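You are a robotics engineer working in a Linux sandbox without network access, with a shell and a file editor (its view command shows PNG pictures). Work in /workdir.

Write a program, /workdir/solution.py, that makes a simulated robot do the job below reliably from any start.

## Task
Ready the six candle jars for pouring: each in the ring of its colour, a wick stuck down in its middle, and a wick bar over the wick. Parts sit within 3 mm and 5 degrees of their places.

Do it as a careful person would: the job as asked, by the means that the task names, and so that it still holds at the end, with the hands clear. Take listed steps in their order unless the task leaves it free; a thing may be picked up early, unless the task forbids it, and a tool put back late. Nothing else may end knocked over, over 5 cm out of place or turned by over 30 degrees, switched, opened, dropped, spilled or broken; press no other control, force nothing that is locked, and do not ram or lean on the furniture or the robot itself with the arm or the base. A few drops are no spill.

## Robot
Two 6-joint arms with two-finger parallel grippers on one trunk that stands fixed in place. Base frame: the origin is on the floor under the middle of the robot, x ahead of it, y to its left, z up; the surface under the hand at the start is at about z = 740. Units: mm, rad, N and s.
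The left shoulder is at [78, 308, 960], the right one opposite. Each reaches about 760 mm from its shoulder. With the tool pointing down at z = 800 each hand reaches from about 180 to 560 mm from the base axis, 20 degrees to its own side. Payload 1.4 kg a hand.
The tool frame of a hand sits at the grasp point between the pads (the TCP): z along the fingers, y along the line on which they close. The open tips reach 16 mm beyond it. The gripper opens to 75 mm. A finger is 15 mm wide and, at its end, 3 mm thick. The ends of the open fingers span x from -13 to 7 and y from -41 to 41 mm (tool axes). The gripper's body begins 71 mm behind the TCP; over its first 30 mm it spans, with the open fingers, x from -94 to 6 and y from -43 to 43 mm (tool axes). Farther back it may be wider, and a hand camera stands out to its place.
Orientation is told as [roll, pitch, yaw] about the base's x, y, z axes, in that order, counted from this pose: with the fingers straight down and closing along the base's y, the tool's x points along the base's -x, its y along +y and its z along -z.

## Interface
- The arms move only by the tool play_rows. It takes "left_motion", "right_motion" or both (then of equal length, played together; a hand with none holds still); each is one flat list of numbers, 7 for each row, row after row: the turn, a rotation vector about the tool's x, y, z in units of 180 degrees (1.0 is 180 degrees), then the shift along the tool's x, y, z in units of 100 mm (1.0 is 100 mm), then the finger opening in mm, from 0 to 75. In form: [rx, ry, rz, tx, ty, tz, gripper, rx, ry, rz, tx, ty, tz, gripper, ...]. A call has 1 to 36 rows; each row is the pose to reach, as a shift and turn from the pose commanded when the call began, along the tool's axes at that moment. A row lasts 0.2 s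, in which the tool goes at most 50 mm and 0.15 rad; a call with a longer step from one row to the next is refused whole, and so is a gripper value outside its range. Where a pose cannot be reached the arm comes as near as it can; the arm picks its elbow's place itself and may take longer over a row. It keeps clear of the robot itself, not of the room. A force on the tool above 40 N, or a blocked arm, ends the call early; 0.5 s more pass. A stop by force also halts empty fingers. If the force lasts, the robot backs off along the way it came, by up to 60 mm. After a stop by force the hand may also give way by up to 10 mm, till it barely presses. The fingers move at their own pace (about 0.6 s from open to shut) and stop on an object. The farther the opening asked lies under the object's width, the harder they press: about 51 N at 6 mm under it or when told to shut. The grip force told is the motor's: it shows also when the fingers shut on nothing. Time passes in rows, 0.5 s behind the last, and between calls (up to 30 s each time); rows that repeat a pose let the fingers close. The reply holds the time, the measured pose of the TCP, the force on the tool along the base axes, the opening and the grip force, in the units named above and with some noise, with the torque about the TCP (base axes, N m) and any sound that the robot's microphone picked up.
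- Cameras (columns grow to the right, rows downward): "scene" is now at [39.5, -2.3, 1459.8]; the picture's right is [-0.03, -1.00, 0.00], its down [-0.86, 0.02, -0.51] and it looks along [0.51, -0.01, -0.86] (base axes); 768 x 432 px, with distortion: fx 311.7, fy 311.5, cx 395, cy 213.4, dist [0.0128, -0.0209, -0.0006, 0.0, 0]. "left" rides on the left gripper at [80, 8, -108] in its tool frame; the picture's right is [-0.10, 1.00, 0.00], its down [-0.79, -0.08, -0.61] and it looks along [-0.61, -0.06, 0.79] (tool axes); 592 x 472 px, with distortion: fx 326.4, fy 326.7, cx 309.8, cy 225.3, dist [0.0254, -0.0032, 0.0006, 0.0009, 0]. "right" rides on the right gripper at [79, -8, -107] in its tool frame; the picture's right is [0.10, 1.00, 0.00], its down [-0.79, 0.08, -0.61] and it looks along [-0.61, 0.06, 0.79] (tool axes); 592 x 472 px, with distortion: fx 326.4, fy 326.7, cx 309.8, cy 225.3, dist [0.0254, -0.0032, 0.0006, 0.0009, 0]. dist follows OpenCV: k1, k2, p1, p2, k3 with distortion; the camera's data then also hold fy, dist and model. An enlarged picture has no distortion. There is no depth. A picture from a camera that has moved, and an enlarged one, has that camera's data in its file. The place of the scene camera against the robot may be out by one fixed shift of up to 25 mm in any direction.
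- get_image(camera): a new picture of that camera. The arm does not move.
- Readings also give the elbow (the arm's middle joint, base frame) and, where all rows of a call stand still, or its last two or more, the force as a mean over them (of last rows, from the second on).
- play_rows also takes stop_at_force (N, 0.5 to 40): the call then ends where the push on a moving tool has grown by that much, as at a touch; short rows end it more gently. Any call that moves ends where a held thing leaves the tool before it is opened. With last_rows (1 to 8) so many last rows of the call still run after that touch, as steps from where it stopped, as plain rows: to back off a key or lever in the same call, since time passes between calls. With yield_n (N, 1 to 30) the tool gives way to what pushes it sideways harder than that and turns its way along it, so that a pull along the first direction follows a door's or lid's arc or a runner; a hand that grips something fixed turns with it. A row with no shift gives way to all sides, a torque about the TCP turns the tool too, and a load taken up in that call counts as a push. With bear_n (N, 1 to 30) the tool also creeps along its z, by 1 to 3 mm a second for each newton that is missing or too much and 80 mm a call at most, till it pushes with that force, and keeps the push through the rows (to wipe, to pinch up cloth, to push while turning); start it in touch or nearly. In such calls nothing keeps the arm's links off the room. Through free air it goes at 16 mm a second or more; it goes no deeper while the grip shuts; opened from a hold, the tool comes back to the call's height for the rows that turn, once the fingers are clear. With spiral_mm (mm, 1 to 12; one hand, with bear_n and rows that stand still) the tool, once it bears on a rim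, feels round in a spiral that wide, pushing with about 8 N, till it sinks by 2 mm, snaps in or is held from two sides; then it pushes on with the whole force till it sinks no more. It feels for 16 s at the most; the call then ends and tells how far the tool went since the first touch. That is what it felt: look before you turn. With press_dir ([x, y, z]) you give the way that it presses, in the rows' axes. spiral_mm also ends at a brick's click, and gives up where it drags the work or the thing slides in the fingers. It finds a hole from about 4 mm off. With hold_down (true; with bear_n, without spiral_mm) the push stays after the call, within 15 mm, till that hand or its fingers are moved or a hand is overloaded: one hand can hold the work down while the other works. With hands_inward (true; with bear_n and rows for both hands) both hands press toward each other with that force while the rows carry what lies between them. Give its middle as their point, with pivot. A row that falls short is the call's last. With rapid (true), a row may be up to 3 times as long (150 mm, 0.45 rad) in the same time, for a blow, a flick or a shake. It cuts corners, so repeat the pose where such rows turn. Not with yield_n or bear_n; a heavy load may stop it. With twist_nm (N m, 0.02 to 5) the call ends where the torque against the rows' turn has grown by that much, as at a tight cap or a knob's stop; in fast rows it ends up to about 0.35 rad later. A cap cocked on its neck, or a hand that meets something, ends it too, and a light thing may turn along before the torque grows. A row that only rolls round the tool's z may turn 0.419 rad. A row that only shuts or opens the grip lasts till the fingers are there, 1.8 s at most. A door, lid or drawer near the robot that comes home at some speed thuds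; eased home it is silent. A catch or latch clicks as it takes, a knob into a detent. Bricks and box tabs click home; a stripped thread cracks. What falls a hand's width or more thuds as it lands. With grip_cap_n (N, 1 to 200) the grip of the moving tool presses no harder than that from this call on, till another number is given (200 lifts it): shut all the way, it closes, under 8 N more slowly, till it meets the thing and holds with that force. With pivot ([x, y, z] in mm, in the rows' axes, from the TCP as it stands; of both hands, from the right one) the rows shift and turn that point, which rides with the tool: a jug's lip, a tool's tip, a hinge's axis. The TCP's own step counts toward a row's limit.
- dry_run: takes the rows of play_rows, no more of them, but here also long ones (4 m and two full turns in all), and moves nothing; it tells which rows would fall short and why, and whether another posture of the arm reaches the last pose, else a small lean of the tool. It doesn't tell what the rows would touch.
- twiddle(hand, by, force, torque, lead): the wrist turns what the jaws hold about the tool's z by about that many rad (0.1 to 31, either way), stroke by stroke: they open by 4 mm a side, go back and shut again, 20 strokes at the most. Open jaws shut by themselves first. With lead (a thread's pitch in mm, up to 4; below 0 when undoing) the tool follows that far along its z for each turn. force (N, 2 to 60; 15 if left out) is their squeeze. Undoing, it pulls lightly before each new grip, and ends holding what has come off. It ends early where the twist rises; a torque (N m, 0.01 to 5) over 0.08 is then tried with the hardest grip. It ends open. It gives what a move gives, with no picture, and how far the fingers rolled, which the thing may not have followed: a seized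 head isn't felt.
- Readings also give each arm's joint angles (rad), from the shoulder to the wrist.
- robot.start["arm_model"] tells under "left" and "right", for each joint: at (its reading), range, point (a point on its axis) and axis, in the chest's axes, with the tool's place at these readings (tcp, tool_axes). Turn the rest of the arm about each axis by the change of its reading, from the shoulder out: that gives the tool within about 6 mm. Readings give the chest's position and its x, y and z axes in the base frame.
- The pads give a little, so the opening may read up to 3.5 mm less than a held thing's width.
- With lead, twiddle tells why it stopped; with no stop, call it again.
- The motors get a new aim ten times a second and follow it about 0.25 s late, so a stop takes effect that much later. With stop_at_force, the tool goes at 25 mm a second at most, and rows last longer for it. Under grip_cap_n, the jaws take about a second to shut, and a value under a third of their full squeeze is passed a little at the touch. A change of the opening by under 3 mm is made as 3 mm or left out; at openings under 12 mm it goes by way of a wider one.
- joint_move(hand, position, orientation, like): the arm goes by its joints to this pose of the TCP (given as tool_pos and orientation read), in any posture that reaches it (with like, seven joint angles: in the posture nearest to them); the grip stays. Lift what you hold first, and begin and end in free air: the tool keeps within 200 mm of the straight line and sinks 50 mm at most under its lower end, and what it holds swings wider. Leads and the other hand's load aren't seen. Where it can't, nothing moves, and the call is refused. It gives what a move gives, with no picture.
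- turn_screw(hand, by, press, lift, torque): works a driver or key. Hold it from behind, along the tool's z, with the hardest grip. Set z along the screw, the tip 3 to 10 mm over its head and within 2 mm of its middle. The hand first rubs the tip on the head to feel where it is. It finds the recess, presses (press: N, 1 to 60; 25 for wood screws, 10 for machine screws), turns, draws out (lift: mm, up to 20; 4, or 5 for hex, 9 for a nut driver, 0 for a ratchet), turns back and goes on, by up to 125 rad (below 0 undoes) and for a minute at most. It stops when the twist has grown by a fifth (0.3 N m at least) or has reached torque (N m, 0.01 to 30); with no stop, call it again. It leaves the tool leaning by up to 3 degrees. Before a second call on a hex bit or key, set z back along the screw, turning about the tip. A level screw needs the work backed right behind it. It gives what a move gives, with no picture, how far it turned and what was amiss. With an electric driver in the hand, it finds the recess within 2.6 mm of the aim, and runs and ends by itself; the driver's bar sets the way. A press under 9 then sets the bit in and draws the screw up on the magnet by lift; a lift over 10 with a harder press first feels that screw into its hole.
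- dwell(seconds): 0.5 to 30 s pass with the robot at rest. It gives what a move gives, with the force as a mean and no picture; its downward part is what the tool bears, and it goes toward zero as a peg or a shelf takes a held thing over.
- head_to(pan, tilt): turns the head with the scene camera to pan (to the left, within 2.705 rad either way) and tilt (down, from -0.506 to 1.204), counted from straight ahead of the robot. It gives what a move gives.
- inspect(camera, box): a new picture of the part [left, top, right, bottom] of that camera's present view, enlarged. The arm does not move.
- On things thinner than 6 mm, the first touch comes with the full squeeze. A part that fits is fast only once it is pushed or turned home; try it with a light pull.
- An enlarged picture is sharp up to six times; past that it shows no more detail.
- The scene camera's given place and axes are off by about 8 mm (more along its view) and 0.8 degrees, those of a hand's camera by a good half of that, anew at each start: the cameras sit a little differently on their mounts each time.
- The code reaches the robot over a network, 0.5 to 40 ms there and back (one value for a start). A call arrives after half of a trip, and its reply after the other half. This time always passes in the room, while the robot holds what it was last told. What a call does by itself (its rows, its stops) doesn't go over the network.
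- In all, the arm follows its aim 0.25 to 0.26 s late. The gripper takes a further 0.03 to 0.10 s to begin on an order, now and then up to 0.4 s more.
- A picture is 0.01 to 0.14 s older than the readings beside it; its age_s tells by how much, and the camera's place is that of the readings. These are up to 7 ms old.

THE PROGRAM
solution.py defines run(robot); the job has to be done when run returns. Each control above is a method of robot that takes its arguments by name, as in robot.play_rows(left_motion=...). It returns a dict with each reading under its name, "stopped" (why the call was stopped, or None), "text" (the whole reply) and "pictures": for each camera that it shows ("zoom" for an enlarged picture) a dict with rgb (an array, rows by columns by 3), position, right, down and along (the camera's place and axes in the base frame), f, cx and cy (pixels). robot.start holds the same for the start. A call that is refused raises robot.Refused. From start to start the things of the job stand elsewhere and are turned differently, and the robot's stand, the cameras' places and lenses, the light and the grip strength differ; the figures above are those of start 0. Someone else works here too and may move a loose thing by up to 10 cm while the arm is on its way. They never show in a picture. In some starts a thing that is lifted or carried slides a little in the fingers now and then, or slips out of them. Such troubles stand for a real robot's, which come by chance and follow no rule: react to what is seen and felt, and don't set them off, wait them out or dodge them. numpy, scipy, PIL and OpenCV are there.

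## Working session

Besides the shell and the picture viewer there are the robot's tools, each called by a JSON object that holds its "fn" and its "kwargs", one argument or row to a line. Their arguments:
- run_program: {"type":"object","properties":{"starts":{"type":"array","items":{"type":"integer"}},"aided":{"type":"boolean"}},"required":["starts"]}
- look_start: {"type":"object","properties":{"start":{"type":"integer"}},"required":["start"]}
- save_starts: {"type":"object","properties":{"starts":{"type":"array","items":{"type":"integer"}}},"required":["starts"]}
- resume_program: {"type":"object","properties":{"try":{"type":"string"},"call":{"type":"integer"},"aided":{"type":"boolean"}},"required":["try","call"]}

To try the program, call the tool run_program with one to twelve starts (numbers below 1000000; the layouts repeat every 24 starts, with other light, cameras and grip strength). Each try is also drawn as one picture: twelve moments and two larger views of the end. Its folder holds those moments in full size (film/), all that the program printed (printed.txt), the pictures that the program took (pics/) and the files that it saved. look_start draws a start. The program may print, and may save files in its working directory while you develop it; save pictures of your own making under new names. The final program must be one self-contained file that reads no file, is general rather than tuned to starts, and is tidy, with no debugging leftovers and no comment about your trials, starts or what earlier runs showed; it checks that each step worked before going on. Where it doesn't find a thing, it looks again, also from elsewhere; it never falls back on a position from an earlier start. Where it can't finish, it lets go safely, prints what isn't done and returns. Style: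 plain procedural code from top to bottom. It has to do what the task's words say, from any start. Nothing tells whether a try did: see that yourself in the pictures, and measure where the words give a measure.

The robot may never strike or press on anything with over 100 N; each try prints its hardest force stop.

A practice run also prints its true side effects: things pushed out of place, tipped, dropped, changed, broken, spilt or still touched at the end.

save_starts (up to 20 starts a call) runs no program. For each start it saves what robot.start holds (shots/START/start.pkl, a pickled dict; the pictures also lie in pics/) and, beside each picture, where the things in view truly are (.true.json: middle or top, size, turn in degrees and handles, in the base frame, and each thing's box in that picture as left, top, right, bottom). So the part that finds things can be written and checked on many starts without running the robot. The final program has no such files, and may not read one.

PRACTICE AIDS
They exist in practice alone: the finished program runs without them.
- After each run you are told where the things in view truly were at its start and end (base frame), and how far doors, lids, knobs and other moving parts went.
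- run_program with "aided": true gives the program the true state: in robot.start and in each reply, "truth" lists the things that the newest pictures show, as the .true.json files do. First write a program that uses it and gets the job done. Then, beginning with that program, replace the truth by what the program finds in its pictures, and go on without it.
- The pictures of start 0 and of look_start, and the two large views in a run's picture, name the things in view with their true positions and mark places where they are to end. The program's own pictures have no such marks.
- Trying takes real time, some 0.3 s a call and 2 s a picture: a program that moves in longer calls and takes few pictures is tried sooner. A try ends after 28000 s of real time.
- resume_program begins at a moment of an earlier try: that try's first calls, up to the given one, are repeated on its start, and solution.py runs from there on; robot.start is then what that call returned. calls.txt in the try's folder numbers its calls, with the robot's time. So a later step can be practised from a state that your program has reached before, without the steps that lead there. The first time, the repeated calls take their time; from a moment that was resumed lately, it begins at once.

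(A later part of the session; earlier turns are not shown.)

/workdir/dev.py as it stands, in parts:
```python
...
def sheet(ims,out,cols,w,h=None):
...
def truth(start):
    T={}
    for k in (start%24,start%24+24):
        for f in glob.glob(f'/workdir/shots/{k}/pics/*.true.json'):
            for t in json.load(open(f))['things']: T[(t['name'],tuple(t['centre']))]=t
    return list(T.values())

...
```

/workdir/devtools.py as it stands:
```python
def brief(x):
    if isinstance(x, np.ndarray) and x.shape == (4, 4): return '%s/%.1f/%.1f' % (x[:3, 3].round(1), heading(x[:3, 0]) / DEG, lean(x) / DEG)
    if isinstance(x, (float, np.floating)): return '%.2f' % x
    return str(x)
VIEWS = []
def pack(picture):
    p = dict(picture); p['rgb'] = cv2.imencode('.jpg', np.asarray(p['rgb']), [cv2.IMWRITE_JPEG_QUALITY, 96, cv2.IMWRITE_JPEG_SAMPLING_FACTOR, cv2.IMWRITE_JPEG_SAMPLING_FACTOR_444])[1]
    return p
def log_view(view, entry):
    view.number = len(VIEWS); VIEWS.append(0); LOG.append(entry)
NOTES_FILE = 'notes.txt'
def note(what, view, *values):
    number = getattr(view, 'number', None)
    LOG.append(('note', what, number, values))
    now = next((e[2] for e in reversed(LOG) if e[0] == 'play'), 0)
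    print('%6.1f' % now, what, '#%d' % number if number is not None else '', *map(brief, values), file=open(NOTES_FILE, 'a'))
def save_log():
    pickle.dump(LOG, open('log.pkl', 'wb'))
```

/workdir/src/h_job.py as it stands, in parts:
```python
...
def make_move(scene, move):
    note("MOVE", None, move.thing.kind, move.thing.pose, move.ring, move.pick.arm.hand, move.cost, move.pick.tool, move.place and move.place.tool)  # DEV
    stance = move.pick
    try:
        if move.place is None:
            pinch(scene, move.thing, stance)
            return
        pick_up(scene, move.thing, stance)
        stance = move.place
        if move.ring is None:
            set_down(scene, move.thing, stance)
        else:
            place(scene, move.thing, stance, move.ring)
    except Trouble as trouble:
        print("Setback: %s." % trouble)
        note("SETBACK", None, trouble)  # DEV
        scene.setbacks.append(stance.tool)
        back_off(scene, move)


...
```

{"fn": "run_program", "kwargs": {
  "starts": [0,1,3]
}}

```text
start 0: the program crashed; ended at 803 s after 584 calls; force stops 0; side effects: none; picture: runs/019_start0/film.png
truly, at the start (base frame, mm): candle jar middle [517.0, 211.0, 770.0], turned -45.0 degrees; tabbed wick middle [377.0, -306.0, 789.0], turned -108.0 degrees; wick bar middle [559.0, -293.0, 747.0], turned 13.0 degrees; candle jar middle [303.0, -108.0, 770.0], turned 122.0 degrees; tabbed wick middle [359.0, -363.0, 789.0], turned -108.0 degrees; wick bar middle [562.0, -372.0, 747.0], turned 5.0 degrees; candle jar middle [685.0, 166.0, 770.0], turned -120.0 degrees; tabbed wick middle [340.0, -420.0, 789.0], turned -108.0 degrees; wick bar middle [663.0, -318.0, 747.0], turned -85.0 degrees; candle jar middle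 [578.0, 342.0, 770.0], turned -28.0 degrees; tabbed wick middle [434.0, -324.0, 789.0], turned -108.0 degrees; wick bar middle [560.0, -430.0, 747.0], turned 10.0 degrees; candle jar middle [350.0, 404.0, 770.0], turned -88.0 degrees; tabbed wick middle [416.0, -381.0, 789.0], turned -108.0 degrees; wick bar middle [656.0, -503.0, 747.0], turned -13.0 degrees; candle jar middle [402.0, 80.0, 770.0], turned 150.0 degrees
truly, at the end (base frame, mm): candle jar middle [566.0, -110.0, 782.0], turned -87.0 degrees; tabbed wick middle [473.0, -202.0, 802.0], turned -93.0 degrees; wick bar middle [566.0, -111.0, 815.0], turned 90.0 degrees; candle jar middle [566.0, -202.0, 782.0], turned 90.0 degrees; tabbed wick middle [476.0, -110.0, 803.0], turned -41.0 degrees; wick bar middle [565.0, -203.0, 815.0], turned 90.0 degrees; candle jar middle [473.0, -202.0, 782.0], turned -158.0 degrees; tabbed wick middle [564.0, -110.0, 802.0], turned -65.0 degrees; wick bar middle [472.0, -202.0, 815.0], turned 90.0 degrees; candle jar middle [567.0, -18.0, 782.0], turned -70.0 degrees; tabbed wick middle [474.0, -20.0, 802.0], turned -71.0 degrees; wick bar middle [473.0, -18.0, 815.0], turned 89.0 degrees; candle jar middle [473.0, -18.0, 782.0], turned -144.0 degrees; tabbed wick middle [565.0, -202.0, 802.0], turned -85.0 degrees; wick bar middle [567.0, -19.0, 815.0], turned 91.0 degrees; candle jar middle [474.0, -110.0, 783.0], turned 126.0 degrees
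Setback: the jar is not where it was.
Setback: the arm was stopped: stopped in row 6 (left hand): the held thing left the tool; the commanded pose is now the measured one.
Traceback (most recent call last):
  File "solution.py", line 1578, in run
    save_log()
    ~~~~~~~~^^
  File "solution.py", line 1570, in save_log
    pickle.dump(LOG, open('log.pkl', 'wb'))
    ~~~~~~~~~~~^^^^^^^^^^^^^^^^^^^^^^^^^^^^
_pickle.PicklingError: Can't pickle <class '<run_path>.Trouble'>: import of module '<run_path>' failed

start 1: the program ran to its end; ended at 460 s after 331 calls; force stops 0; side effects: none; picture: runs/019_start1/film.png
truly, at the start (base frame, mm): candle jar middle [377.0, 417.0, 770.0], turned 139.0 degrees; tabbed wick middle [415.0, -225.0, 789.0], turned -104.0 degrees; wick bar middle [698.0, -96.0, 747.0], turned 92.0 degrees; candle jar middle [529.0, 289.0, 770.0], turned -10.0 degrees; tabbed wick middle [400.0, -284.0, 789.0], turned -104.0 degrees; wick bar middle [657.0, -237.0, 747.0], turned 137.0 degrees; candle jar middle [614.0, 201.0, 770.0], turned -56.0 degrees; tabbed wick middle [386.0, -342.0, 789.0], turned -104.0 degrees; wick bar middle [589.0, -311.0, 747.0], turned -9.0 degrees; candle jar middle [500.0, 462.0, 770.0], turned 94.0 degrees; tabbed wick middle [473.0, -240.0, 789.0], turned -104.0 degrees; wick bar middle [707.0, -319.0, 747.0], turned -27.0 degrees; candle jar middle [623.0, 329.0, 770.0], turned 147.0 degrees; tabbed wick middle [458.0, -298.0, 789.0], turned -104.0 degrees; wick bar middle [571.0, -372.0, 747.0], turned 30.0 degrees; candle jar middle [312.0, 291.0, 770.0], turned -55.0 degrees
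truly, at the end (base frame, mm): candle jar middle [475.0, 81.0, 782.0], turned 90.0 degrees; tabbed wick middle [568.0, 81.0, 802.0], turned -71.0 degrees; wick bar middle [698.0, -96.0, 747.0], turned 92.0 degrees; candle jar middle [473.0, -10.0, 782.0], turned -46.0 degrees; tabbed wick middle [566.0, -102.0, 802.0], turned -82.0 degrees; wick bar middle [657.0, -237.0, 747.0], turned 137.0 degrees; candle jar middle [565.0, 82.0, 782.0], turned -69.0 degrees; tabbed wick middle [474.0, -9.0, 802.0], turned -76.0 degrees; wick bar middle [589.0, -311.0, 747.0], turned -9.0 degrees; candle jar middle [474.0, -102.0, 782.0], turned 28.0 degrees; tabbed wick middle [567.0, -10.0, 802.0], turned -82.0 degrees; wick bar middle [707.0, -319.0, 747.0], turned -27.0 degrees; candle jar middle [567.0, -10.0, 782.0], turned 113.0 degrees; tabbed wick middle [473.0, 81.0, 802.0], turned -61.0 degrees; wick bar middle [571.0, -372.0, 747.0], turned 30.0 degrees; candle jar middle [566.0, -101.0, 782.0], turned -101.0 degrees
Traceback (most recent call last):
  File "solution.py", line 1575, in run
    plain_run(robot)
    ~~~~~~~~~^^^^^^^
  File "solution.py", line 1546, in run
    work(scene)
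    ~~~~^^^^^^^
  File "solution.py", line 1541, in work
    make_move(scene, move)
    ~~~~~~~~~^^^^^^^^^^^^^
  File "solution.py", line 1499, in make_move
    place(scene, move.thing, stance, move.ring)
    ~~~~~^^^^^^^^^^^^^^^^^^^^^^^^^^^^^^^^^^^^^^
  File "solution.py", line 1453, in place
    check_seat(scene, look(arm), thing)
    ~~~~~~~~~~^^^^^^^^^^^^^^^^^^^^^^^^^
  File "solution.py", line 1438, in check_seat
    scene.things.remove(thing)
    ~~~~~~~~~~~~~~~~~~~^^^^^^^
ValueError: The truth value of an array with more than one element is ambiguous. Use a.any() or a.all()

start 3: the program crashed; ended at 699 s after 477 calls; force stops 0; side effects: none; picture: runs/019_start3/film.png
truly, at the start (base frame, mm): candle jar middle [319.0, 328.0, 770.0], turned -21.0 degrees; tabbed wick middle [345.0, -209.0, 789.0], turned -109.0 degrees; wick bar middle [600.0, -210.0, 747.0], turned -5.0 degrees; candle jar middle [355.0, 40.0, 770.0], turned -156.0 degrees; tabbed wick middle [326.0, -266.0, 789.0], turned -109.0 degrees; wick bar middle [568.0, -252.0, 747.0], turned -1.0 degrees; candle jar middle [493.0, 372.0, 770.0], turned -174.0 degrees; tabbed wick middle [306.0, -323.0, 789.0], turned -109.0 degrees; wick bar middle [521.0, -307.0, 747.0], turned 15.0 degrees; candle jar middle [505.0, 233.0, 770.0], turned -49.0 degrees; tabbed wick middle [402.0, -229.0, 789.0], turned -109.0 degrees; wick bar middle [504.0, -383.0, 747.0], turned -24.0 degrees; candle jar middle [728.0, 324.0, 770.0], turned -63.0 degrees; tabbed wick middle [383.0, -286.0, 789.0], turned -109.0 degrees; wick bar middle [674.0, -332.0, 747.0], turned -17.0 degrees; candle jar middle [635.0, 302.0, 770.0], turned 92.0 degrees
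truly, at the end (base frame, mm): candle jar middle [567.0, -10.0, 782.0], turned -58.0 degrees; tabbed wick middle [565.0, 81.0, 802.0], turned -72.0 degrees; wick bar middle [474.0, -10.0, 815.0], turned 90.0 degrees; candle jar middle [566.0, -102.0, 782.0], turned 176.0 degrees; tabbed wick middle [567.0, -102.0, 802.0], turned -96.0 degrees; wick bar middle [566.0, -102.0, 815.0], turned 90.0 degrees; candle jar middle [473.0, -102.0, 782.0], turned 134.0 degrees; tabbed wick middle [306.0, -323.0, 789.0], turned -109.0 degrees; wick bar middle [473.0, -102.0, 815.0], turned 90.0 degrees; candle jar middle [566.0, 81.0, 782.0], turned -64.0 degrees; tabbed wick middle [566.0, -11.0, 802.0], turned -92.0 degrees; wick bar middle [565.0, 82.0, 815.0], turned -89.0 degrees; candle jar middle [728.0, 324.0, 770.0], turned -63.0 degrees; tabbed wick middle [474.0, -10.0, 802.0], turned -70.0 degrees; wick bar middle [674.0, -332.0, 747.0], turned -17.0 degrees; candle jar middle [475.0, -10.0, 782.0], turned 44.0 degrees
Setback: the arm was stopped: stopped in row 6 (left hand): the held thing left the tool; the commanded pose is now the measured one.
Setback: the wick is not seen in its jar.
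Not done: the jar of ring 4.
Not done: the wick of ring 4.
Not done: the bar of ring 4.
Traceback (most recent call last):
  File "solution.py", line 1578, in run
    save_log()
    ~~~~~~~~^^
  File "solution.py", line 1570, in save_log
    pickle.dump(LOG, open('log.pkl', 'wb'))
    ~~~~~~~~~~~^^^^^^^^^^^^^^^^^^^^^^^^^^^^
_pickle.PicklingError: Can't pickle <class '<run_path>.Trouble'>: import of module '<run_path>' failed
```

View /workdir/runs/019_start0/film.png

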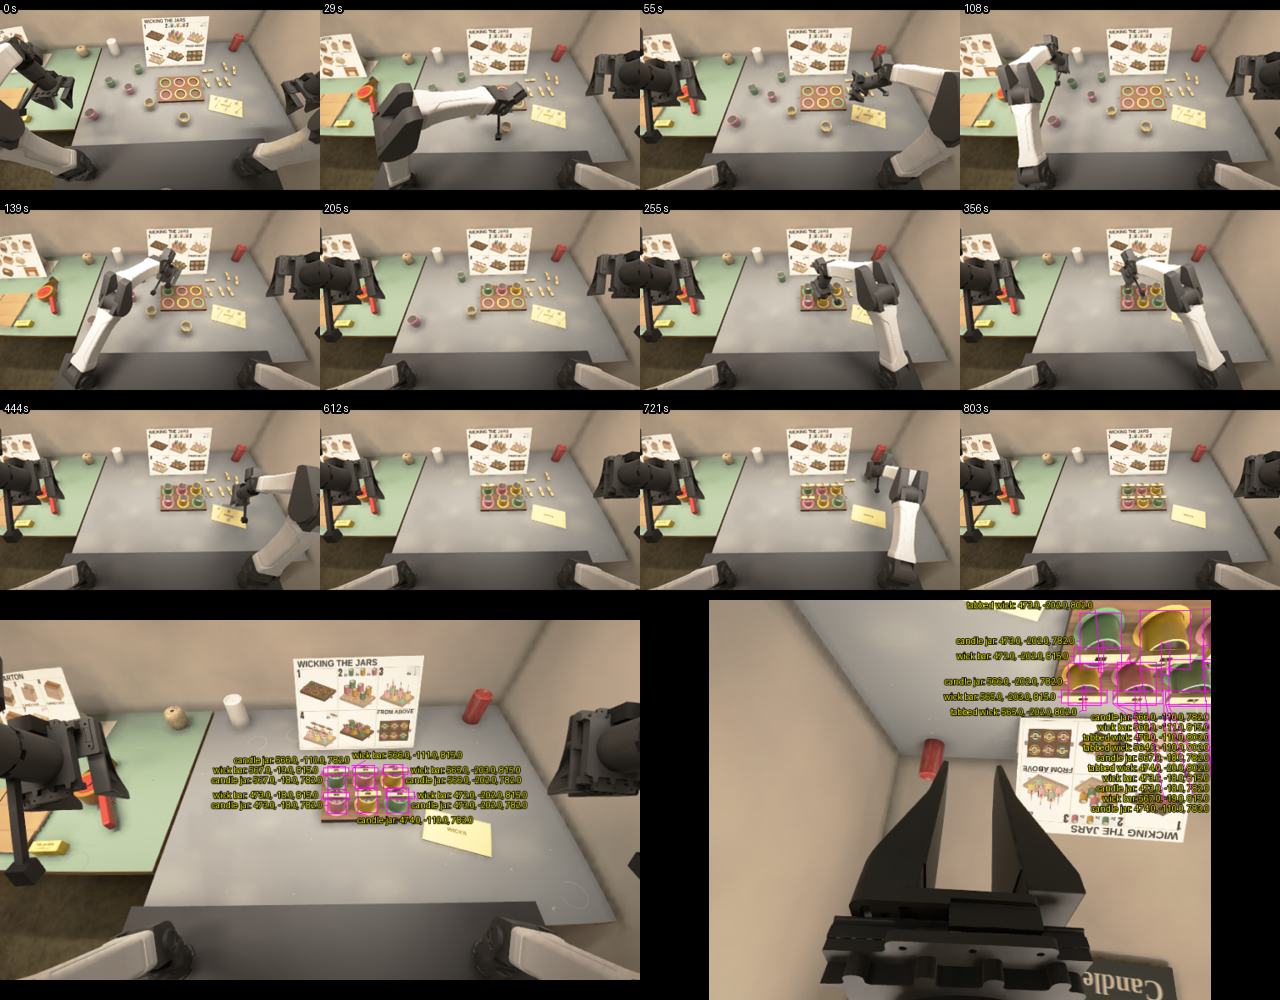

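```bash
cd /workdir; ls runs/019_start0 runs/019_start0/film; ls runs/019_start0/pics | head -5;  ls runs/019_start0/pics | wc -l; grep -v -E "^ *[0-9.]+ seat" runs/019_start0/notes.txt | cut -c1-200 | head -130
```

```text
runs/019_start0:
calls.txt
film
film.png
log.pkl
notes.txt
pics
printed.txt
solution.py

runs/019_start0/film:
00_0s.png
01_29s.png
02_55s.png
03_108s.png
04_139s.png
05_205s.png
06_255s.png
07_356s.png
08_444s.png
09_612s.png
10_721s.png
11_803s.png
000_left.json
000_left.png
000_right.json
000_right.png
000_scene.json
342
  65.0 SURVEY  [6, 6, 6] 23 s
  65.0 MOVE  jar [576.2 338.7 740. ]/0.0/0.0 0 left 3.06 [576.2 338.7 782. ]/-175.7/147.0 [570.1 -21.6 794. ]/147.8/147.0
  80.5 pick #24 jar [576.2 338.7 740. ]/0.0/0.0 None None
  80.5 SETBACK  the jar is not where it was
  86.8 SURVEY  [6, 6, 6] 28 s
  86.8 MOVE  jar [635.6 359.1 740. ]/0.0/0.0 0 left 3.06 [635.6 359.1 782. ]/-174.1/147.0 [570.1 -21.6 794. ]/147.8/147.0
  96.3 pick #27 jar [635.6 359.1 740. ]/0.0/0.0 [635.8 358.9 740.1]/0.0/0.0 0.79
 100.2 reached  [2.74 0.08 2.55]
 101.8 grip  jar [26.41 -0.02 35.48] 54.20
 104.4 SETBACK  the arm was stopped: stopped in row 6 (left hand): the held thing left the tool; the commanded pose is now the measured one
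 111.7 SURVEY  [6, 6, 6] 31 s
 111.7 MOVE  jar [628.9 357.1 740.1]/0.0/0.0 0 left 3.14 [628.9 357.1 782.1]/-159.3/147.0 [570.1 -21.6 794. ]/147.8/147.0
 117.5 pick #30 jar [628.9 357.1 740.1]/0.0/0.0 [629.5 357.6 739.9]/0.0/0.0 0.86
 121.5 reached  [0.53 0.51 1.01]
 123.0 grip  jar [21.36 -0.93 34.12] 54.60
 128.6 held #31 jar [565.7 -19.8 792.2]/-32.3/1.3 [565.4 -20.8 793. ]/-32.3/0.5 0.77 95
 128.6 held #31 jar [565.7 -19.8 792.2]/-32.3/1.3 [565.5 -20.8 793. ]/-32.3/0.3 0.77 95
 128.6 board #31 board [ 525.6 -114.4  760. ]/0.9/0.0 [ 525.4 -114.8  760.4]/0.8/0.1 0.94 173
 130.3 held #32 jar [565.8 -18.7 763.2]/-32.0/1.0 [565.8 -18.8 763.2]/-32.0/0.8 0.84 93
 130.3 held #32 jar [565.8 -18.7 763.2]/-32.0/1.0 [565.9 -18.8 763.2]/-32.0/0.6 0.89 94
 130.3 board #32 board [ 525.6 -114.4  760. ]/0.9/0.0 [ 525.7 -114.3  759.9]/0.9/0.2 0.96 157
 132.3 aimed  1.05 [ 2.55 -2.06  7.16]
 133.6 sunk  [ 0.02 -0.49 -1.07] 0.38
 134.8 down  [ 0.87 -0.27  0.53] 0.36
 138.7 board #33 board [ 525.6 -114.4  760. ]/0.9/0.0 [ 525.9 -115.1  761.4]/0.9/0.1 0.97 146
 138.7 CHECK  jar 0 0.22
 143.4 SURVEY  [5, 6, 6] 34 s
 143.4 MOVE  jar [517.7 206.5 740. ]/0.0/0.0 1 left 7.71 [517.7 206.5 782. ]/168.5/134.0 [ 571.6 -113.6  794. ]/126.0/134.0
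 149.3 pick #37 jar [517.7 206.5 740. ]/0.0/0.0 [517.6 206.2 739.3]/0.0/0.0 0.88
 153.4 reached  [ 0.14  0.28 -0.44]
 155.0 grip  jar [29.82 -0.01 28.52] 54.40
 160.5 held #38 jar [ 568.3 -110.3  792.5]/-53.8/1.3 [ 568.5 -112.   793. ]/-53.8/0.6 0.84 44
 160.5 held #38 jar [ 568.3 -110.3  792.5]/-53.8/1.3 [ 568.5 -112.1  793. ]/-53.8/0.6 0.84 44
 160.5 board #38 board [ 525.6 -114.4  760. ]/0.9/0.0 [ 525.6 -115.   761. ]/0.9/0.2 0.98 118
 162.2 held #39 jar [ 566.5 -111.4  763.2]/-54.0/1.3 [ 566.5 -111.4  763.4]/-54.0/1.2 0.89 44
 162.2 held #39 jar [ 566.5 -111.4  763.2]/-54.0/1.3 [ 566.5 -111.4  763.6]/-54.0/0.7 0.91 44
 162.2 board #39 board [ 525.6 -114.4  760. ]/0.9/0.0 [ 525.2 -114.8  760.9]/0.9/0.1 0.98 114
 164.2 aimed  0.75 [ 1.12 -1.01  6.6 ]
 165.6 sunk  [-0.92  0.55 -1.94] 0.48
 166.3 down  [ 0.58 -0.28  0.52] 0.64
 169.9 board #40 board [ 525.6 -114.4  760. ]/0.9/0.0 [ 525.2 -115.1  761.6]/0.9/0.2 1.00 84
 169.9 CHECK  jar 1 0.09
 175.2 SURVEY  [4, 6, 6] 38 s
 175.2 MOVE  jar [ 308.5 -115.2  740. ]/0.0/0.0 2 right 1.28 [ 308.5 -115.2  782. ]/-143.4/165.0 [ 573.1 -205.6  794. ]/-169.6/165.0
 181.9 pick #44 jar [ 308.5 -115.2  740. ]/0.0/0.0 [ 308.1 -115.2  739.4]/0.0/0.0 0.89
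 185.6 reached  [ 0.33 -0.39 -0.28]
 187.2 grip  jar [10.21  0.71 39.93] 54.20
 192.6 held #45 jar [ 577.9 -201.2  798.2]/10.4/0.8 [ 577.6 -200.9  798.1]/10.5/1.7 0.93 88
 192.6 held #45 jar [ 577.9 -201.2  798.2]/10.4/0.8 [ 577.5 -200.9  798.1]/10.5/1.7 0.93 89
 192.6 board #45 board [ 525.6 -114.4  760. ]/0.9/0.0 [ 525.5 -114.7  760.5]/1.0/0.1 0.98 58
 194.4 held #46 jar [ 572.  -202.9  765.1]/10.4/0.4 [ 572.3 -203.1  765.4]/10.5/0.5 0.90 88
 194.4 held #46 jar [ 572.  -202.9  765.1]/10.4/0.4 [ 572.3 -203.1  765.4]/10.5/0.5 0.90 88
 194.4 board #46 board [ 525.6 -114.4  760. ]/0.9/0.0 [ 525.7 -115.3  760.5]/0.9/0.1 1.00 68
 195.9 aimed  0.61 [3.36 1.15 8.28]
 197.0 sunk  [3.01 1.47 2.36] 0.56
 198.0 down  [1.23 0.62 0.35] 1.14
 200.4 board #47 board [ 525.6 -114.4  760. ]/0.9/0.0 [ 525.9 -114.8  761.4]/0.9/0.1 1.00 42
 200.4 CHECK  jar 2 0.20
 204.8 SURVEY  [3, 6, 6] 42 s
 204.8 MOVE  jar [347.5 396.3 740. ]/0.0/0.0 3 left 1.35 [347.5 396.3 782. ]/-161.5/165.0 [478.1 -23.1 794. ]/142.3/165.0
 210.2 pick #51 jar [347.5 396.3 740. ]/0.0/0.0 [347.5 397.3 739. ]/0.0/0.0 0.87
 213.8 reached  [-1.56 -0.62 -1.4 ]
 215.4 grip  jar [ 8.23 -0.01 39.6 ] 53.50
 220.5 held #52 jar [477.9 -22.3 794.1]/-37.6/0.5 [477.8 -23.3 794.7]/-37.6/0.5 0.92 85
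 220.5 held #52 jar [477.9 -22.3 794.1]/-37.6/0.5 [477.8 -23.4 794.7]/-37.5/0.5 0.92 85
 220.5 board #52 board [ 525.6 -114.4  760. ]/0.9/0.0 [ 525.4 -114.6  760.3]/0.9/0.0 0.97 106
 222.1 held #53 jar [477.1 -21.9 767.2]/-37.7/0.2 [477.  -21.8 766.9]/-37.7/0.2 0.91 85
 222.1 held #53 jar [477.1 -21.9 767.2]/-37.7/0.2 [476.9 -21.8 766.9]/-37.7/0.2 0.92 85
 222.1 board #53 board [ 525.6 -114.4  760. ]/0.9/0.0 [ 525.5 -114.3  759.9]/0.9/0.1 0.95 86
 223.4 aimed  0.86 [ 2.63 -2.52  8.08]
 224.7 sunk  [-0.85  0.07 -3.63] 0.74
 225.6 down  [-0.78  0.66  0.99] 0.86
 229.1 board #54 board [ 525.6 -114.4  760. ]/0.9/0.0 [ 525.5 -115.2  761.4]/0.8/0.2 1.00 101
 229.1 CHECK  jar 3 0.44
 233.6 SURVEY  [2, 6, 6] 44 s
 233.6 MOVE  jar [404.7  74.  740. ]/0.0/0.0 4 right 0.60 [404.7  74.  782. ]/-132.7/165.0 [ 479.6 -115.1  794. ]/-156.2/165.0
 239.9 pick #58 jar [404.7  74.  740. ]/0.0/0.0 [404.3  74.  740.1]/0.0/0.0 0.91
 243.8 reached  [ 0.63  0.17 -0.62]
 245.4 grip  jar [10.99  0.04 39.68] 53.30
 250.7 held #59 jar [ 477.7 -117.2  793.5]/23.5/0.7 [ 478.8 -116.8  794.1]/23.5/0.7 0.82 87
 250.7 held #59 jar [ 477.7 -117.2  793.5]/23.5/0.7 [ 479.  -116.7  794.3]/23.6/2.7 0.97 86
 250.7 board #59 board [ 525.6 -114.4  760. ]/0.9/0.0 [ 526.1 -114.9  760.3]/0.9/0.1 0.93 96
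 252.3 held #60 jar [ 477.1 -116.6  766.2]/23.9/0.6 [ 477.4 -116.4  766.2]/23.9/0.5 0.94 86
 252.3 held #60 jar [ 477.1 -116.6  766.2]/23.9/0.6 [ 477.4 -116.4  766.2]/23.9/0.5 0.94 86
 252.3 board #60 board [ 525.6 -114.4  760. ]/0.9/0.0 [ 525.7 -114.6  760. ]/0.9/0.1 0.94 79
 254.6 aimed  0.27 [3.53 1.96 9.18]
 255.9 sunk  [-1.18 -0.34 -4.03] 1.05
 256.9 down  [-0.59 -0.6   1.39] 1.16
 259.8 board #61 board [ 525.6 -114.4  760. ]/0.9/0.0 [ 526.1 -113.8  760.8]/0.9/0.2 0.93 84
 259.8 CHECK  jar 4 0.38
 264.1 SURVEY  [1, 6, 6] 48 s
 264.1 MOVE  jar [686.2 164.4 740. ]/0.0/0.0 5 left 6.40 [686.2 164.4 782. ]/167.8/134.0 [ 481.1 -207.1  794. ]/129.7/134.0
 271.3 pick #65 jar [686.2 164.4 740. ]/0.0/0.0 [686.1 163.6 740.1]/0.0/0.0 0.82
 275.6 reached  [1.15 0.3  1.75]
 277.2 grip  jar [31.69  0.33 29.3 ] 54.00
 283.3 held #66 jar [ 479.2 -200.7  788.8]/-49.8/1.8 [ 478.5 -200.7  789.9]/-49.8/2.1 0.80 46
 283.3 held #66 jar [ 479.2 -200.7  788.8]/-49.8/1.8 [ 478.6 -200.8  790.5]/-49.8/0.9 0.93 45
 283.3 board #66 board [ 525.6 -114.4  760. ]/0.9/0.0 [ 525.6 -115.   760.8]/0.9/0.1 0.88 34
 285.3 held #67 jar [ 477.5 -203.   762.3]/-50.4/1.4 [ 477.5 -203.3  762.3]/-50.4/1.4 0.85 46
 285.3 held #67 jar [ 477.5 -203.   762.3]/-50.4/1.4 [ 477.  -202.8  761.2]/-50.4/4.1 0.91 46
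 285.3 board #67 board [ 525.6 -114.4  760. ]/0.9/0.0 [ 525.1 -115.3  761.2]/0.8/0.2 1.00 20
 291.7 aimed  1.60 [ 1.14 -2.01  3.6 ]
 292.8 sunk  [ 2.47 -2.76  2.55] 1.08
 293.8 down  [ 2.34 -2.9   8.15] 1.08
 295.1 held #68 jar [ 479.4 -204.9  766.3]/-50.3/0.9 [ 479.4 -204.7  766. ]/-50.3/0.8 0.83 46
 295.1 held #68 jar [ 479.4 -204.9  766.3]/-50.3/0.9 [ 479.4 -204.6  766.1]/-50.3/0.6 0.83 46
 295.1 board #68 board [ 525.6 -114.4  760. ]/0.9/0.0 [ 525.7 -114.9  762. ]/0.9/0.3 1.00 25
 297.2 aimed  0.64 [ 1.48 -1.43  7.8 ]
 298.6 sunk  [-1.24  1.52 -2.46] 0.46
 299.3 down  [-0.45  0.87  0.81] 0.30
 302.2 board #69 board [ 525.6 -114.4  760. ]/0.9/0.0 [ 525.6 -114.4  760. ]/0.9/0.0 0.00 0
 302.2 CHECK  jar 5 0.90
 307.4 SURVEY  [0, 6, 6] 53 s
 307.4 MOVE  jar [ 481.5 -207.3  754.7]/90.9/0.2 5 right 0.07 [ 481.5 -207.3  796.7]/-167.6/175.0 [ 481.1 -207.1  794. ]/-167.6/175.0
 317.7 reached  [ 1.18  0.33 -0.21]
 319.4 grip  jar [ 3.75  0.05 40.7 ] 54.40
 322.3 held #74 jar [ 479.6 -207.5  792.6]/12.5/0.6 [ 480.1 -207.8  790. ]/12.5/0.2 0.95 91
 322.3 held #74 jar [ 479.6 -207.5  792.6]/12.5/0.6 [ 480.3 -207.7  789.8]/12.5/0.2 0.92 91
 322.3 board #74 board [ 525.6 -114.4  760. ]/0.9/0.0 [ 526.2 -114.3  760.9]/1.0/0.1 0.83 48
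 324.2 held #75 jar [ 480.1 -207.4  767.2]/12.5/0.1 [ 480.1 -207.7  766.8]/12.5/0.1 0.94 90
 324.2 held #75 jar [ 480.1 -207.4  767.2]/12.5/0.1 [ 480.1 -207.7  766.8]/12.5/0.1 0.94 90
 324.2 board #75 board [ 525.6 -114.4  760. ]/0.9/0.0 [ 525.6 -115.1  759.9]/0.9/0.0 0.85 39
 327.3 aimed  0.72 [3.49 1.49 8.22]
 328.6 sunk  [-0.17 -0.08 -2.5 ] 0.40
 329.6 down  [-0.49 -0.15 -0.11] 0.63
 332.3 board #76 board [ 525.6 -114.4  760. ]/0.9/0.0 [ 525.9 -114.4  761.2]/0.9/0.1 1.00 46
 332.3 CHECK  jar 5 0.27
 336.4 SURVEY  [0, 6, 6] 57 s
 336.4 MOVE  wick [ 408.4 -444.3  745. ]/0.0/0.0 0 right 3.17 [ 408.4 -444.3  815. ]/157.5/147.0 [570.1 -21.6 828. ]/-151.4/147.0
 342.9 pick #80 wick [ 408.4 -444.3  745. ]/0.0/0.0 [ 408.4 -446.5  745.2]/0.0/0.0 0.87
```

```bash
cd /workdir && grep -E "CHECK|SETBACK|DOUBT|press|pinch" runs/019_start0/notes.txt | cut -c1-120 | tail -28; echo; tail -22 runs/019_start1/notes.txt | cut -c1-170; echo; grep -E "MOVE|CHECK|SETBACK|DOUBT|SURVEY|pinch" runs/019_start3/notes.txt | cut -c1-120
```

```text
 259.8 CHECK  jar 4 0.38
 302.2 CHECK  jar 5 0.90
 332.3 CHECK  jar 5 0.27
 362.5 press  [569.31 -22.77 755.01] [-0.4 -0.4  8.3]
 366.7 CHECK  wick 0 0.86
 395.3 press  [570.99 -21.71 755.46] [ 1.5  0.5 10.4]
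 399.6 CHECK  wick 0 0.50
 427.8 press  [ 569.99 -114.65  755.14] [-1.3  0.1  8.3]
 432.0 CHECK  wick 1 0.71
 459.6 press  [ 572.04 -206.73  755.99] [-1.4 -0.8  7.4]
 463.8 CHECK  wick 2 0.32
 495.8 press  [478.93 -24.43 757.17] [2.7 1.3 9.6]
 499.8 CHECK  wick 3 0.56
 530.0 press  [ 480.18 -114.21  757.3 ] [-1.1  0.1  8.3]
 534.2 CHECK  wick 4 0.46
 561.8 press  [ 481.35 -207.47  756.46] [3.2 0.2 8.3]
 566.0 CHECK  wick 5 0.31
 607.3 CHECK  bar 0 0.32
 639.5 CHECK  bar 1 0.22
 671.8 CHECK  bar 2 0.40
 676.7 DOUBT  wick 2
 707.0 CHECK  bar 3 0.29
 711.7 DOUBT  wick 2
 741.6 CHECK  bar 4 0.36
 746.0 DOUBT  wick 2
 758.0 pinch  16.40
 764.7 DOUBT  wick 2
 796.1 CHECK  bar 5 0.24

 432.7 seat #93 jar [560.8  80.6 752. ]/89.4/0.0 [559.8  80.5 752. ]/89.4/0.1 0.93 138 0
 432.7 seat #93 jar [559.8 -11.4 752. ]/89.4/0.0 [559.9 -11.4 752.5]/89.4/0.1 0.91 140 1
 432.7 seat #93 jar [ 558.8 -103.4  752. ]/89.4/0.0 [ 558.9 -102.5  752.3]/89.4/0.2 0.92 139 2
 432.7 seat #93 jar [468.8  81.6 752. ]/89.4/0.0 [468.7  81.  752.2]/89.4/0.1 0.96 141 3
 432.7 seat #93 jar [467.8 -10.4 752. ]/89.4/0.0 [466.7 -10.1 752.1]/89.4/0.1 0.95 139 4
 432.7 seat #93 jar [ 466.9 -102.4  752. ]/89.4/0.0 [ 466.6 -102.2  752.1]/89.4/0.1 0.94 140 5
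 432.7 seat #93 wick [560.8  80.6 758. ]/89.4/0.0 [562.   79.6 758.1]/89.4/0.1 0.96 45 0
 432.7 seat #93 wick [559.8 -11.4 758. ]/89.4/0.0 [560.6 -11.2 758. ]/89.4/0.1 0.93 45 1
 432.7 seat #93 wick [ 558.8 -103.4  758. ]/89.4/0.0 [ 558.9 -103.   758. ]/89.4/0.0 0.85 40 2
 432.7 seat #93 wick [468.8  81.6 758. ]/89.4/0.0 [467.7  81.1 757.9]/89.4/0.1 0.92 49 3
 432.7 SURVEY  [0, 1, 6] 64 s
 432.7 MOVE  wick [468.5  -7.8 758.2]/89.4/0.2 4 right 3.26 [468.5  -7.8 828.2]/-129.4/155.0 [467.8 -10.4 828. ]/-144.6/155.0
 443.2 reached  [0.63 0.68 2.35]
 444.4 grip  wick [30.86 -0.33 64.47] 1.40
 448.7 held #97 wick [467.9 -11.7 821.6]/35.2/0.2 [466.9 -12.3 821.7]/35.2/0.6 0.90 61
 448.7 held #97 wick [467.9 -11.7 821.6]/35.2/0.2 [465.9 -13.2 823.1]/35.2/0.5 0.92 60
 448.7 seat #97 jar [467.8 -10.4 752. ]/89.4/0.0 [467.  -11.  751.8]/89.4/0.3 0.94 136 4
 451.7 aimed  0.76 [2.56 2.6  8.86]
 453.0 sunk  [0.95 1.42 0.37] 0.39
 455.7 press  [466.52  -9.42 756.34] [-0.2 -0.7  9.3]
 457.1 eased  [467.81  -9.05 758.08] [-2.3 -1.9  1.1]
 459.9 seat #98 wick [467.8 -10.4 758. ]/89.4/0.0 [468.3  -8.  758.1]/89.4/0.2 0.60 47 4

  64.0 SURVEY  [5, 6, 6] 23 s
  64.0 MOVE  jar [520.3 244.8 740. ]/0.0/0.0 0 left 1.55 [520.3 244.8 782. ]/173.2/155.0 [583.1  94.3 794. ]/158.5/155.0
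 100.1 CHECK  jar 0 0.34
 104.8 SURVEY  [4, 6, 6] 29 s
 104.8 MOVE  jar [334.  338.2 740. ]/0.0/0.0 1 left 3.05 [334.  338.2 782. ]/-172.1/147.0 [583.9   2.3 794. ]/150.4/147.
 134.7 CHECK  jar 1 0.22
 139.4 SURVEY  [3, 6, 6] 34 s
 139.4 MOVE  jar [372.2  50.9 740. ]/0.0/0.0 2 right 1.52 [372.2  50.9 782. ]/-131.7/155.0 [584.6 -89.7 794. ]/-158.2/15
 167.2 CHECK  jar 2 0.20
 171.9 SURVEY  [2, 6, 6] 41 s
 171.9 MOVE  jar [650.6 315.8 740. ]/0.0/0.0 4 left 2.66 [650.6 315.8 782. ]/-178.5/147.0 [491.9   1.5 794. ]/145.4/147.
 189.0 SETBACK  the arm was stopped: stopped in row 6 (left hand): the held thing left the tool; the commanded pose is n
 196.2 SURVEY  [2, 6, 6] 45 s
 196.2 MOVE  jar [643.3 315.8 740.4]/0.0/0.0 4 left 2.74 [643.3 315.8 782.4]/-163.5/147.0 [491.9   1.5 794. ]/145.4/147.
 225.9 CHECK  jar 4 0.24
 230.4 SURVEY  [1, 6, 6] 50 s
 230.4 MOVE  jar [507.4 384.4 740. ]/0.0/0.0 5 left 2.66 [507.4 384.4 782. ]/-169.3/147.0 [492.6 -90.4 794. ]/137.9/147.
 257.2 CHECK  jar 5 0.26
 262.2 SURVEY  [0, 6, 6] 57 s
 262.2 MOVE  wick [ 365.9 -199.4  745. ]/0.0/0.0 0 left 2.71 [ 365.9 -199.4  815. ]/121.5/147.0 [583.1  94.3 828. ]/158.
 294.8 CHECK  wick 0 0.29
 298.9 SURVEY  [0, 5, 6] 62 s
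 298.9 MOVE  wick [ 422.4 -218.7  745. ]/0.0/0.0 1 right 3.93 [ 422.4 -218.7  815. ]/-167.4/140.0 [583.9   2.3 828. ]/-1
 327.4 CHECK  wick 1 0.56
 331.8 SURVEY  [0, 4, 6] 68 s
 331.8 MOVE  wick [ 346.2 -256.1  745. ]/0.0/0.0 2 right 2.65 [ 346.2 -256.1  815. ]/-171.3/155.0 [584.6 -89.7 828. ]/-1
 360.1 CHECK  wick 2 0.24
 364.2 SURVEY  [0, 3, 6] 73 s
 364.2 MOVE  wick [ 403.6 -274.8  745. ]/0.0/0.0 4 right 1.52 [ 403.6 -274.8  815. ]/-175.8/155.0 [491.9   1.5 828. ]/-1
 394.0 CHECK  wick 4 0.15
 398.2 SURVEY  [0, 2, 6] 78 s
 398.2 MOVE  wick [ 384.8 -331.7  745. ]/0.0/0.0 5 right 0.55 [ 384.8 -331.7  815. ]/174.4/165.0 [492.6 -90.4 828. ]/-15
 427.1 CHECK  wick 5 0.80
 431.1 SURVEY  [0, 1, 6] 84 s
 431.1 MOVE  bar [ 524.9 -370.8  740. ]/156.4/0.0 None right 27.61 [ 521.3 -369.2  759.5]/156.4/175.0 [346.   80.  759.5
 462.2 SURVEY  [0, 1, 6] 90 s
 462.2 MOVE  bar [351.3  81.5 740. ]/0.4/0.0 0 left 11.86 [347.3  81.5 759.5]/-179.6/140.0 [581.7  98.3 827.5]/87.1/139.
 483.6 SETBACK  the wick is not seen in its jar
 500.0 SURVEY  [0, 1, 6] 96 s
 500.0 DOUBT  wick 0
 509.1 CHECK  wick 0 0.14
 513.1 MOVE  bar [ 569.5 -447.8  740. ]/168.4/0.0 1 right 15.50 [ 565.6 -447.   759.5]/168.4/129.0 [582.5  -1.7 827.5]/-
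 544.7 CHECK  bar 1 0.43
 549.5 SURVEY  [0, 1, 5] 105 s
 549.5 MOVE  bar [ 588.5 -239.1  740. ]/-1.1/0.0 2 right 12.28 [ 584.5 -239.   759.5]/178.9/140.0 [583.3 -93.7 827.5]/-8
 582.9 CHECK  bar 2 0.21
 587.6 SURVEY  [0, 1, 4] 111 s
 587.6 MOVE  bar [ 619.5 -197.6  740. ]/-5.2/0.0 4 right 4.50 [ 615.5 -197.2  759.5]/174.8/155.0 [491.9  -2.5 827.5]/-89
 623.9 CHECK  bar 4 0.44
 628.6 SURVEY  [0, 1, 3] 116 s
 628.6 DOUBT  wick 1
 628.6 MOVE  bar [ 541.5 -294.6  740. ]/15.2/0.0 5 right 3.91 [ 537.7 -295.6  759.5]/-164.8/175.0 [492.7 -94.4 827.5]/-8
 656.8 CHECK  bar 5 0.52
 661.7 SURVEY  [0, 1, 2] 123 s
 661.7 MOVE  bar [351.5  82.4 739.4]/0.3/0.0 0 left 14.46 [347.5  82.4 758.9]/-179.7/155.0 [580.7  98.3 827.4]/87.2/154.
 692.2 CHECK  bar 0 0.29
 696.7 SURVEY  [0, 1, 1] 129 s
```

View /workdir/runs/019_start3/film.png

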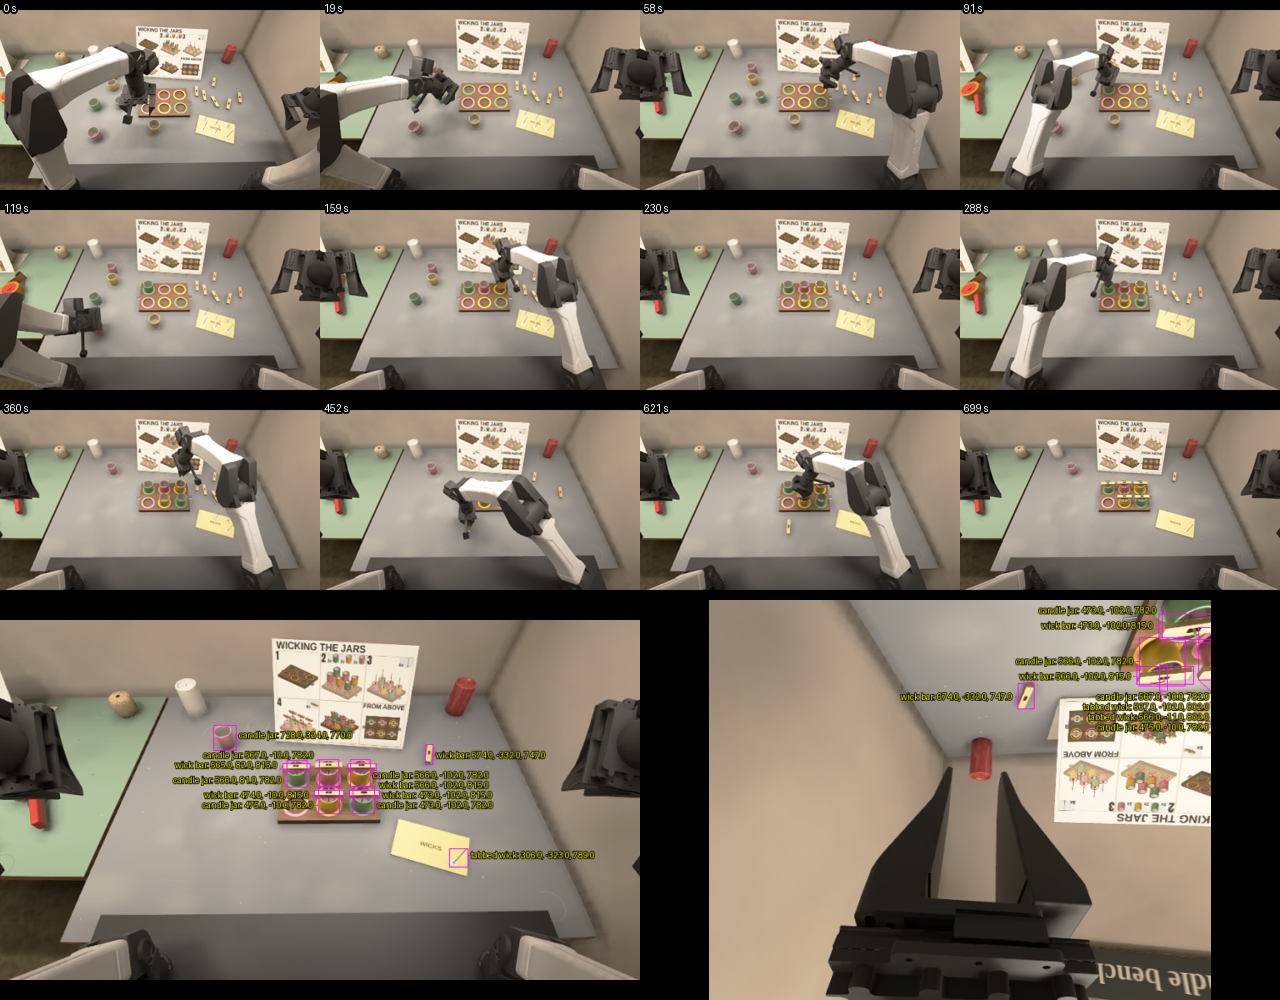

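```bash
cd /workdir && sed -i 's/note("SETBACK", None, trouble)/note("SETBACK", None, str(trouble))/' src/h_job.py && ls runs/019_start3/pics | grep png | sed -n 22,40p | tr '\n' ' '; python3 - <<'EOF'
from dev import *
fs=sorted(glob.glob('runs/019_start3/pics/*zoom.png'))
print(fs[:4])
sheet([cv2.imread(f) for f in fs[1:3]],'v/a.png',2,768,432)
print(cv2.imread(fs[1]).shape)
for k in ('candle jar','tabbed wick','wick bar'):
    P=np.array([t['centre'] for s in range(24) for t in truth(s) if t['name']==k]); print(k,len(P),P.min(0),P.max(0))
print(truth(3)[0]); print({t['name'] for s in range(24) for t in truth(s)})
EOF
grep -n -B3 -A3 "not seen in its jar" runs/019_start3/notes.txt | cut -c1-170; grep -E "seat.*wick" runs/019_start3/notes.txt | awk '{print $3,$4,$5,$(NF-2),$(NF-1),$NF}' | tail -50 | paste - - - - 
```

```text
050_right.png 052_right.png 055_right.png 057_right.png 060_zoom.png 061_zoom.png 064_left.png 072_left.png 075_left.png 085_left.png 089_zoom.png 090_zoom.png 091_zoom.png 094_left.png 104_left.png 107_left.png 117_left.png 120_zoom.png 121_zoom.png ['runs/019_start3/pics/008_zoom.png', 'runs/019_start3/pics/060_zoom.png', 'runs/019_start3/pics/061_zoom.png', 'runs/019_start3/pics/089_zoom.png']
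(435, 768, 3)
candle jar 144 [ 232. -108.  770.] [765. 577. 770.]
tabbed wick 132 [ 301. -466.  789.] [ 490. -102.  789.]
wick bar 123 [ 459. -536.  747.] [773. -20. 747.]
{'name': 'candle jar', 'centre': [319.0, 328.0, 770.0], 'size': [56.0, 55.0, 60.0], 'yaw': -21.0, 'tilt': 0, 'foot_top_z': [740.0, 800.0], 'box': [482, 66, 568, 138]}
{'candle jar', 'tabbed wick', 'wick bar'}
248- 483.6 held #98 bar [562.8  93.8 851.1]/-89.7/4.0 [561.4  92.3 852. ]/-89.8/4.2 0.87 47
249- 483.6 seat #98 jar [583.1  94.3 752. ]/90.5/0.0 [583.4  93.4 752. ]/90.5/0.5 0.88 118 0
250- 483.6 seat #98 wick [583.1  94.3 758. ]/90.5/0.0 [582.3  94.3 758. ]/90.5/0.1 0.59 37 0
251: 483.6 SETBACK  the wick is not seen in its jar
252- 492.5 aimed  0.53 [ 3.1  -3.64  9.58]
253- 493.8 sunk  [ 0.47 -0.52  1.03] 0.06
254- 500.0 seat #99 jar [583.1  94.3 752. ]/90.5/0.0 [582.4  93.6 752.2]/90.5/0.0 0.92 138 0
#84 wick [583.9 0.81 43 1	#84 wick [584.6 0.84 43 2	#84 wick [491.9 0.91 44 4	#89 wick [492.6 0.69 62 5
#90 wick [583.1 0.93 41 0	#90 wick [583.9 0.81 43 1	#90 wick [584.6 0.84 43 2	#90 wick [491.9 0.91 44 4
#90 wick [492.6 0.89 44 5	#94 wick [583.1 0.93 41 0	#94 wick [583.9 0.81 43 1	#94 wick [584.6 0.79 43 2
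#94 wick [491.9 0.91 44 4	#94 wick [492.6 0.86 44 5	#98 wick [583.1 0.59 37 0	#99 wick [583.9 0.81 43 1
#99 wick [584.6 0.84 43 2	#99 wick [491.9 0.91 44 4	#99 wick [492.6 0.91 44 5	#102 wick [583.1 0.88 43 0
#104 wick [583.9 0.68 31 1	#107 wick [583.1 0.90 41 0	#107 wick end 0.65 31 1	#107 wick [584.6 0.84 43 2
#107 wick [491.9 0.93 44 4	#107 wick [492.6 0.89 44 5	#111 wick [584.6 0.85 34 2	#114 wick [583.1 0.93 41 0
#114 wick end 0.61 31 1	#114 wick end 0.61 31 2	#114 wick [491.9 0.93 44 4	#114 wick [492.6 0.89 44 5
#118 wick [491.9 0.67 45 4	#121 wick [583.1 0.93 41 0	#121 wick end 0.58 31 1	#121 wick end 0.65 31 2
#121 wick end 0.87 31 4	#121 wick [492.6 0.86 44 5	#125 wick [492.6 0.81 63 5	#128 wick [583.1 0.93 41 0
#128 wick end 0.65 31 1	#128 wick end 0.65 31 2	#128 wick end 0.87 31 4	#128 wick end 0.84 31 5
#132 wick [583.1 0.70 43 0	#135 wick end 0.74 31 0	#135 wick end 0.65 31 1	#135 wick end 0.65 31 2
#135 wick end 0.87 31 4	#135 wick end 0.84 31 5		
```

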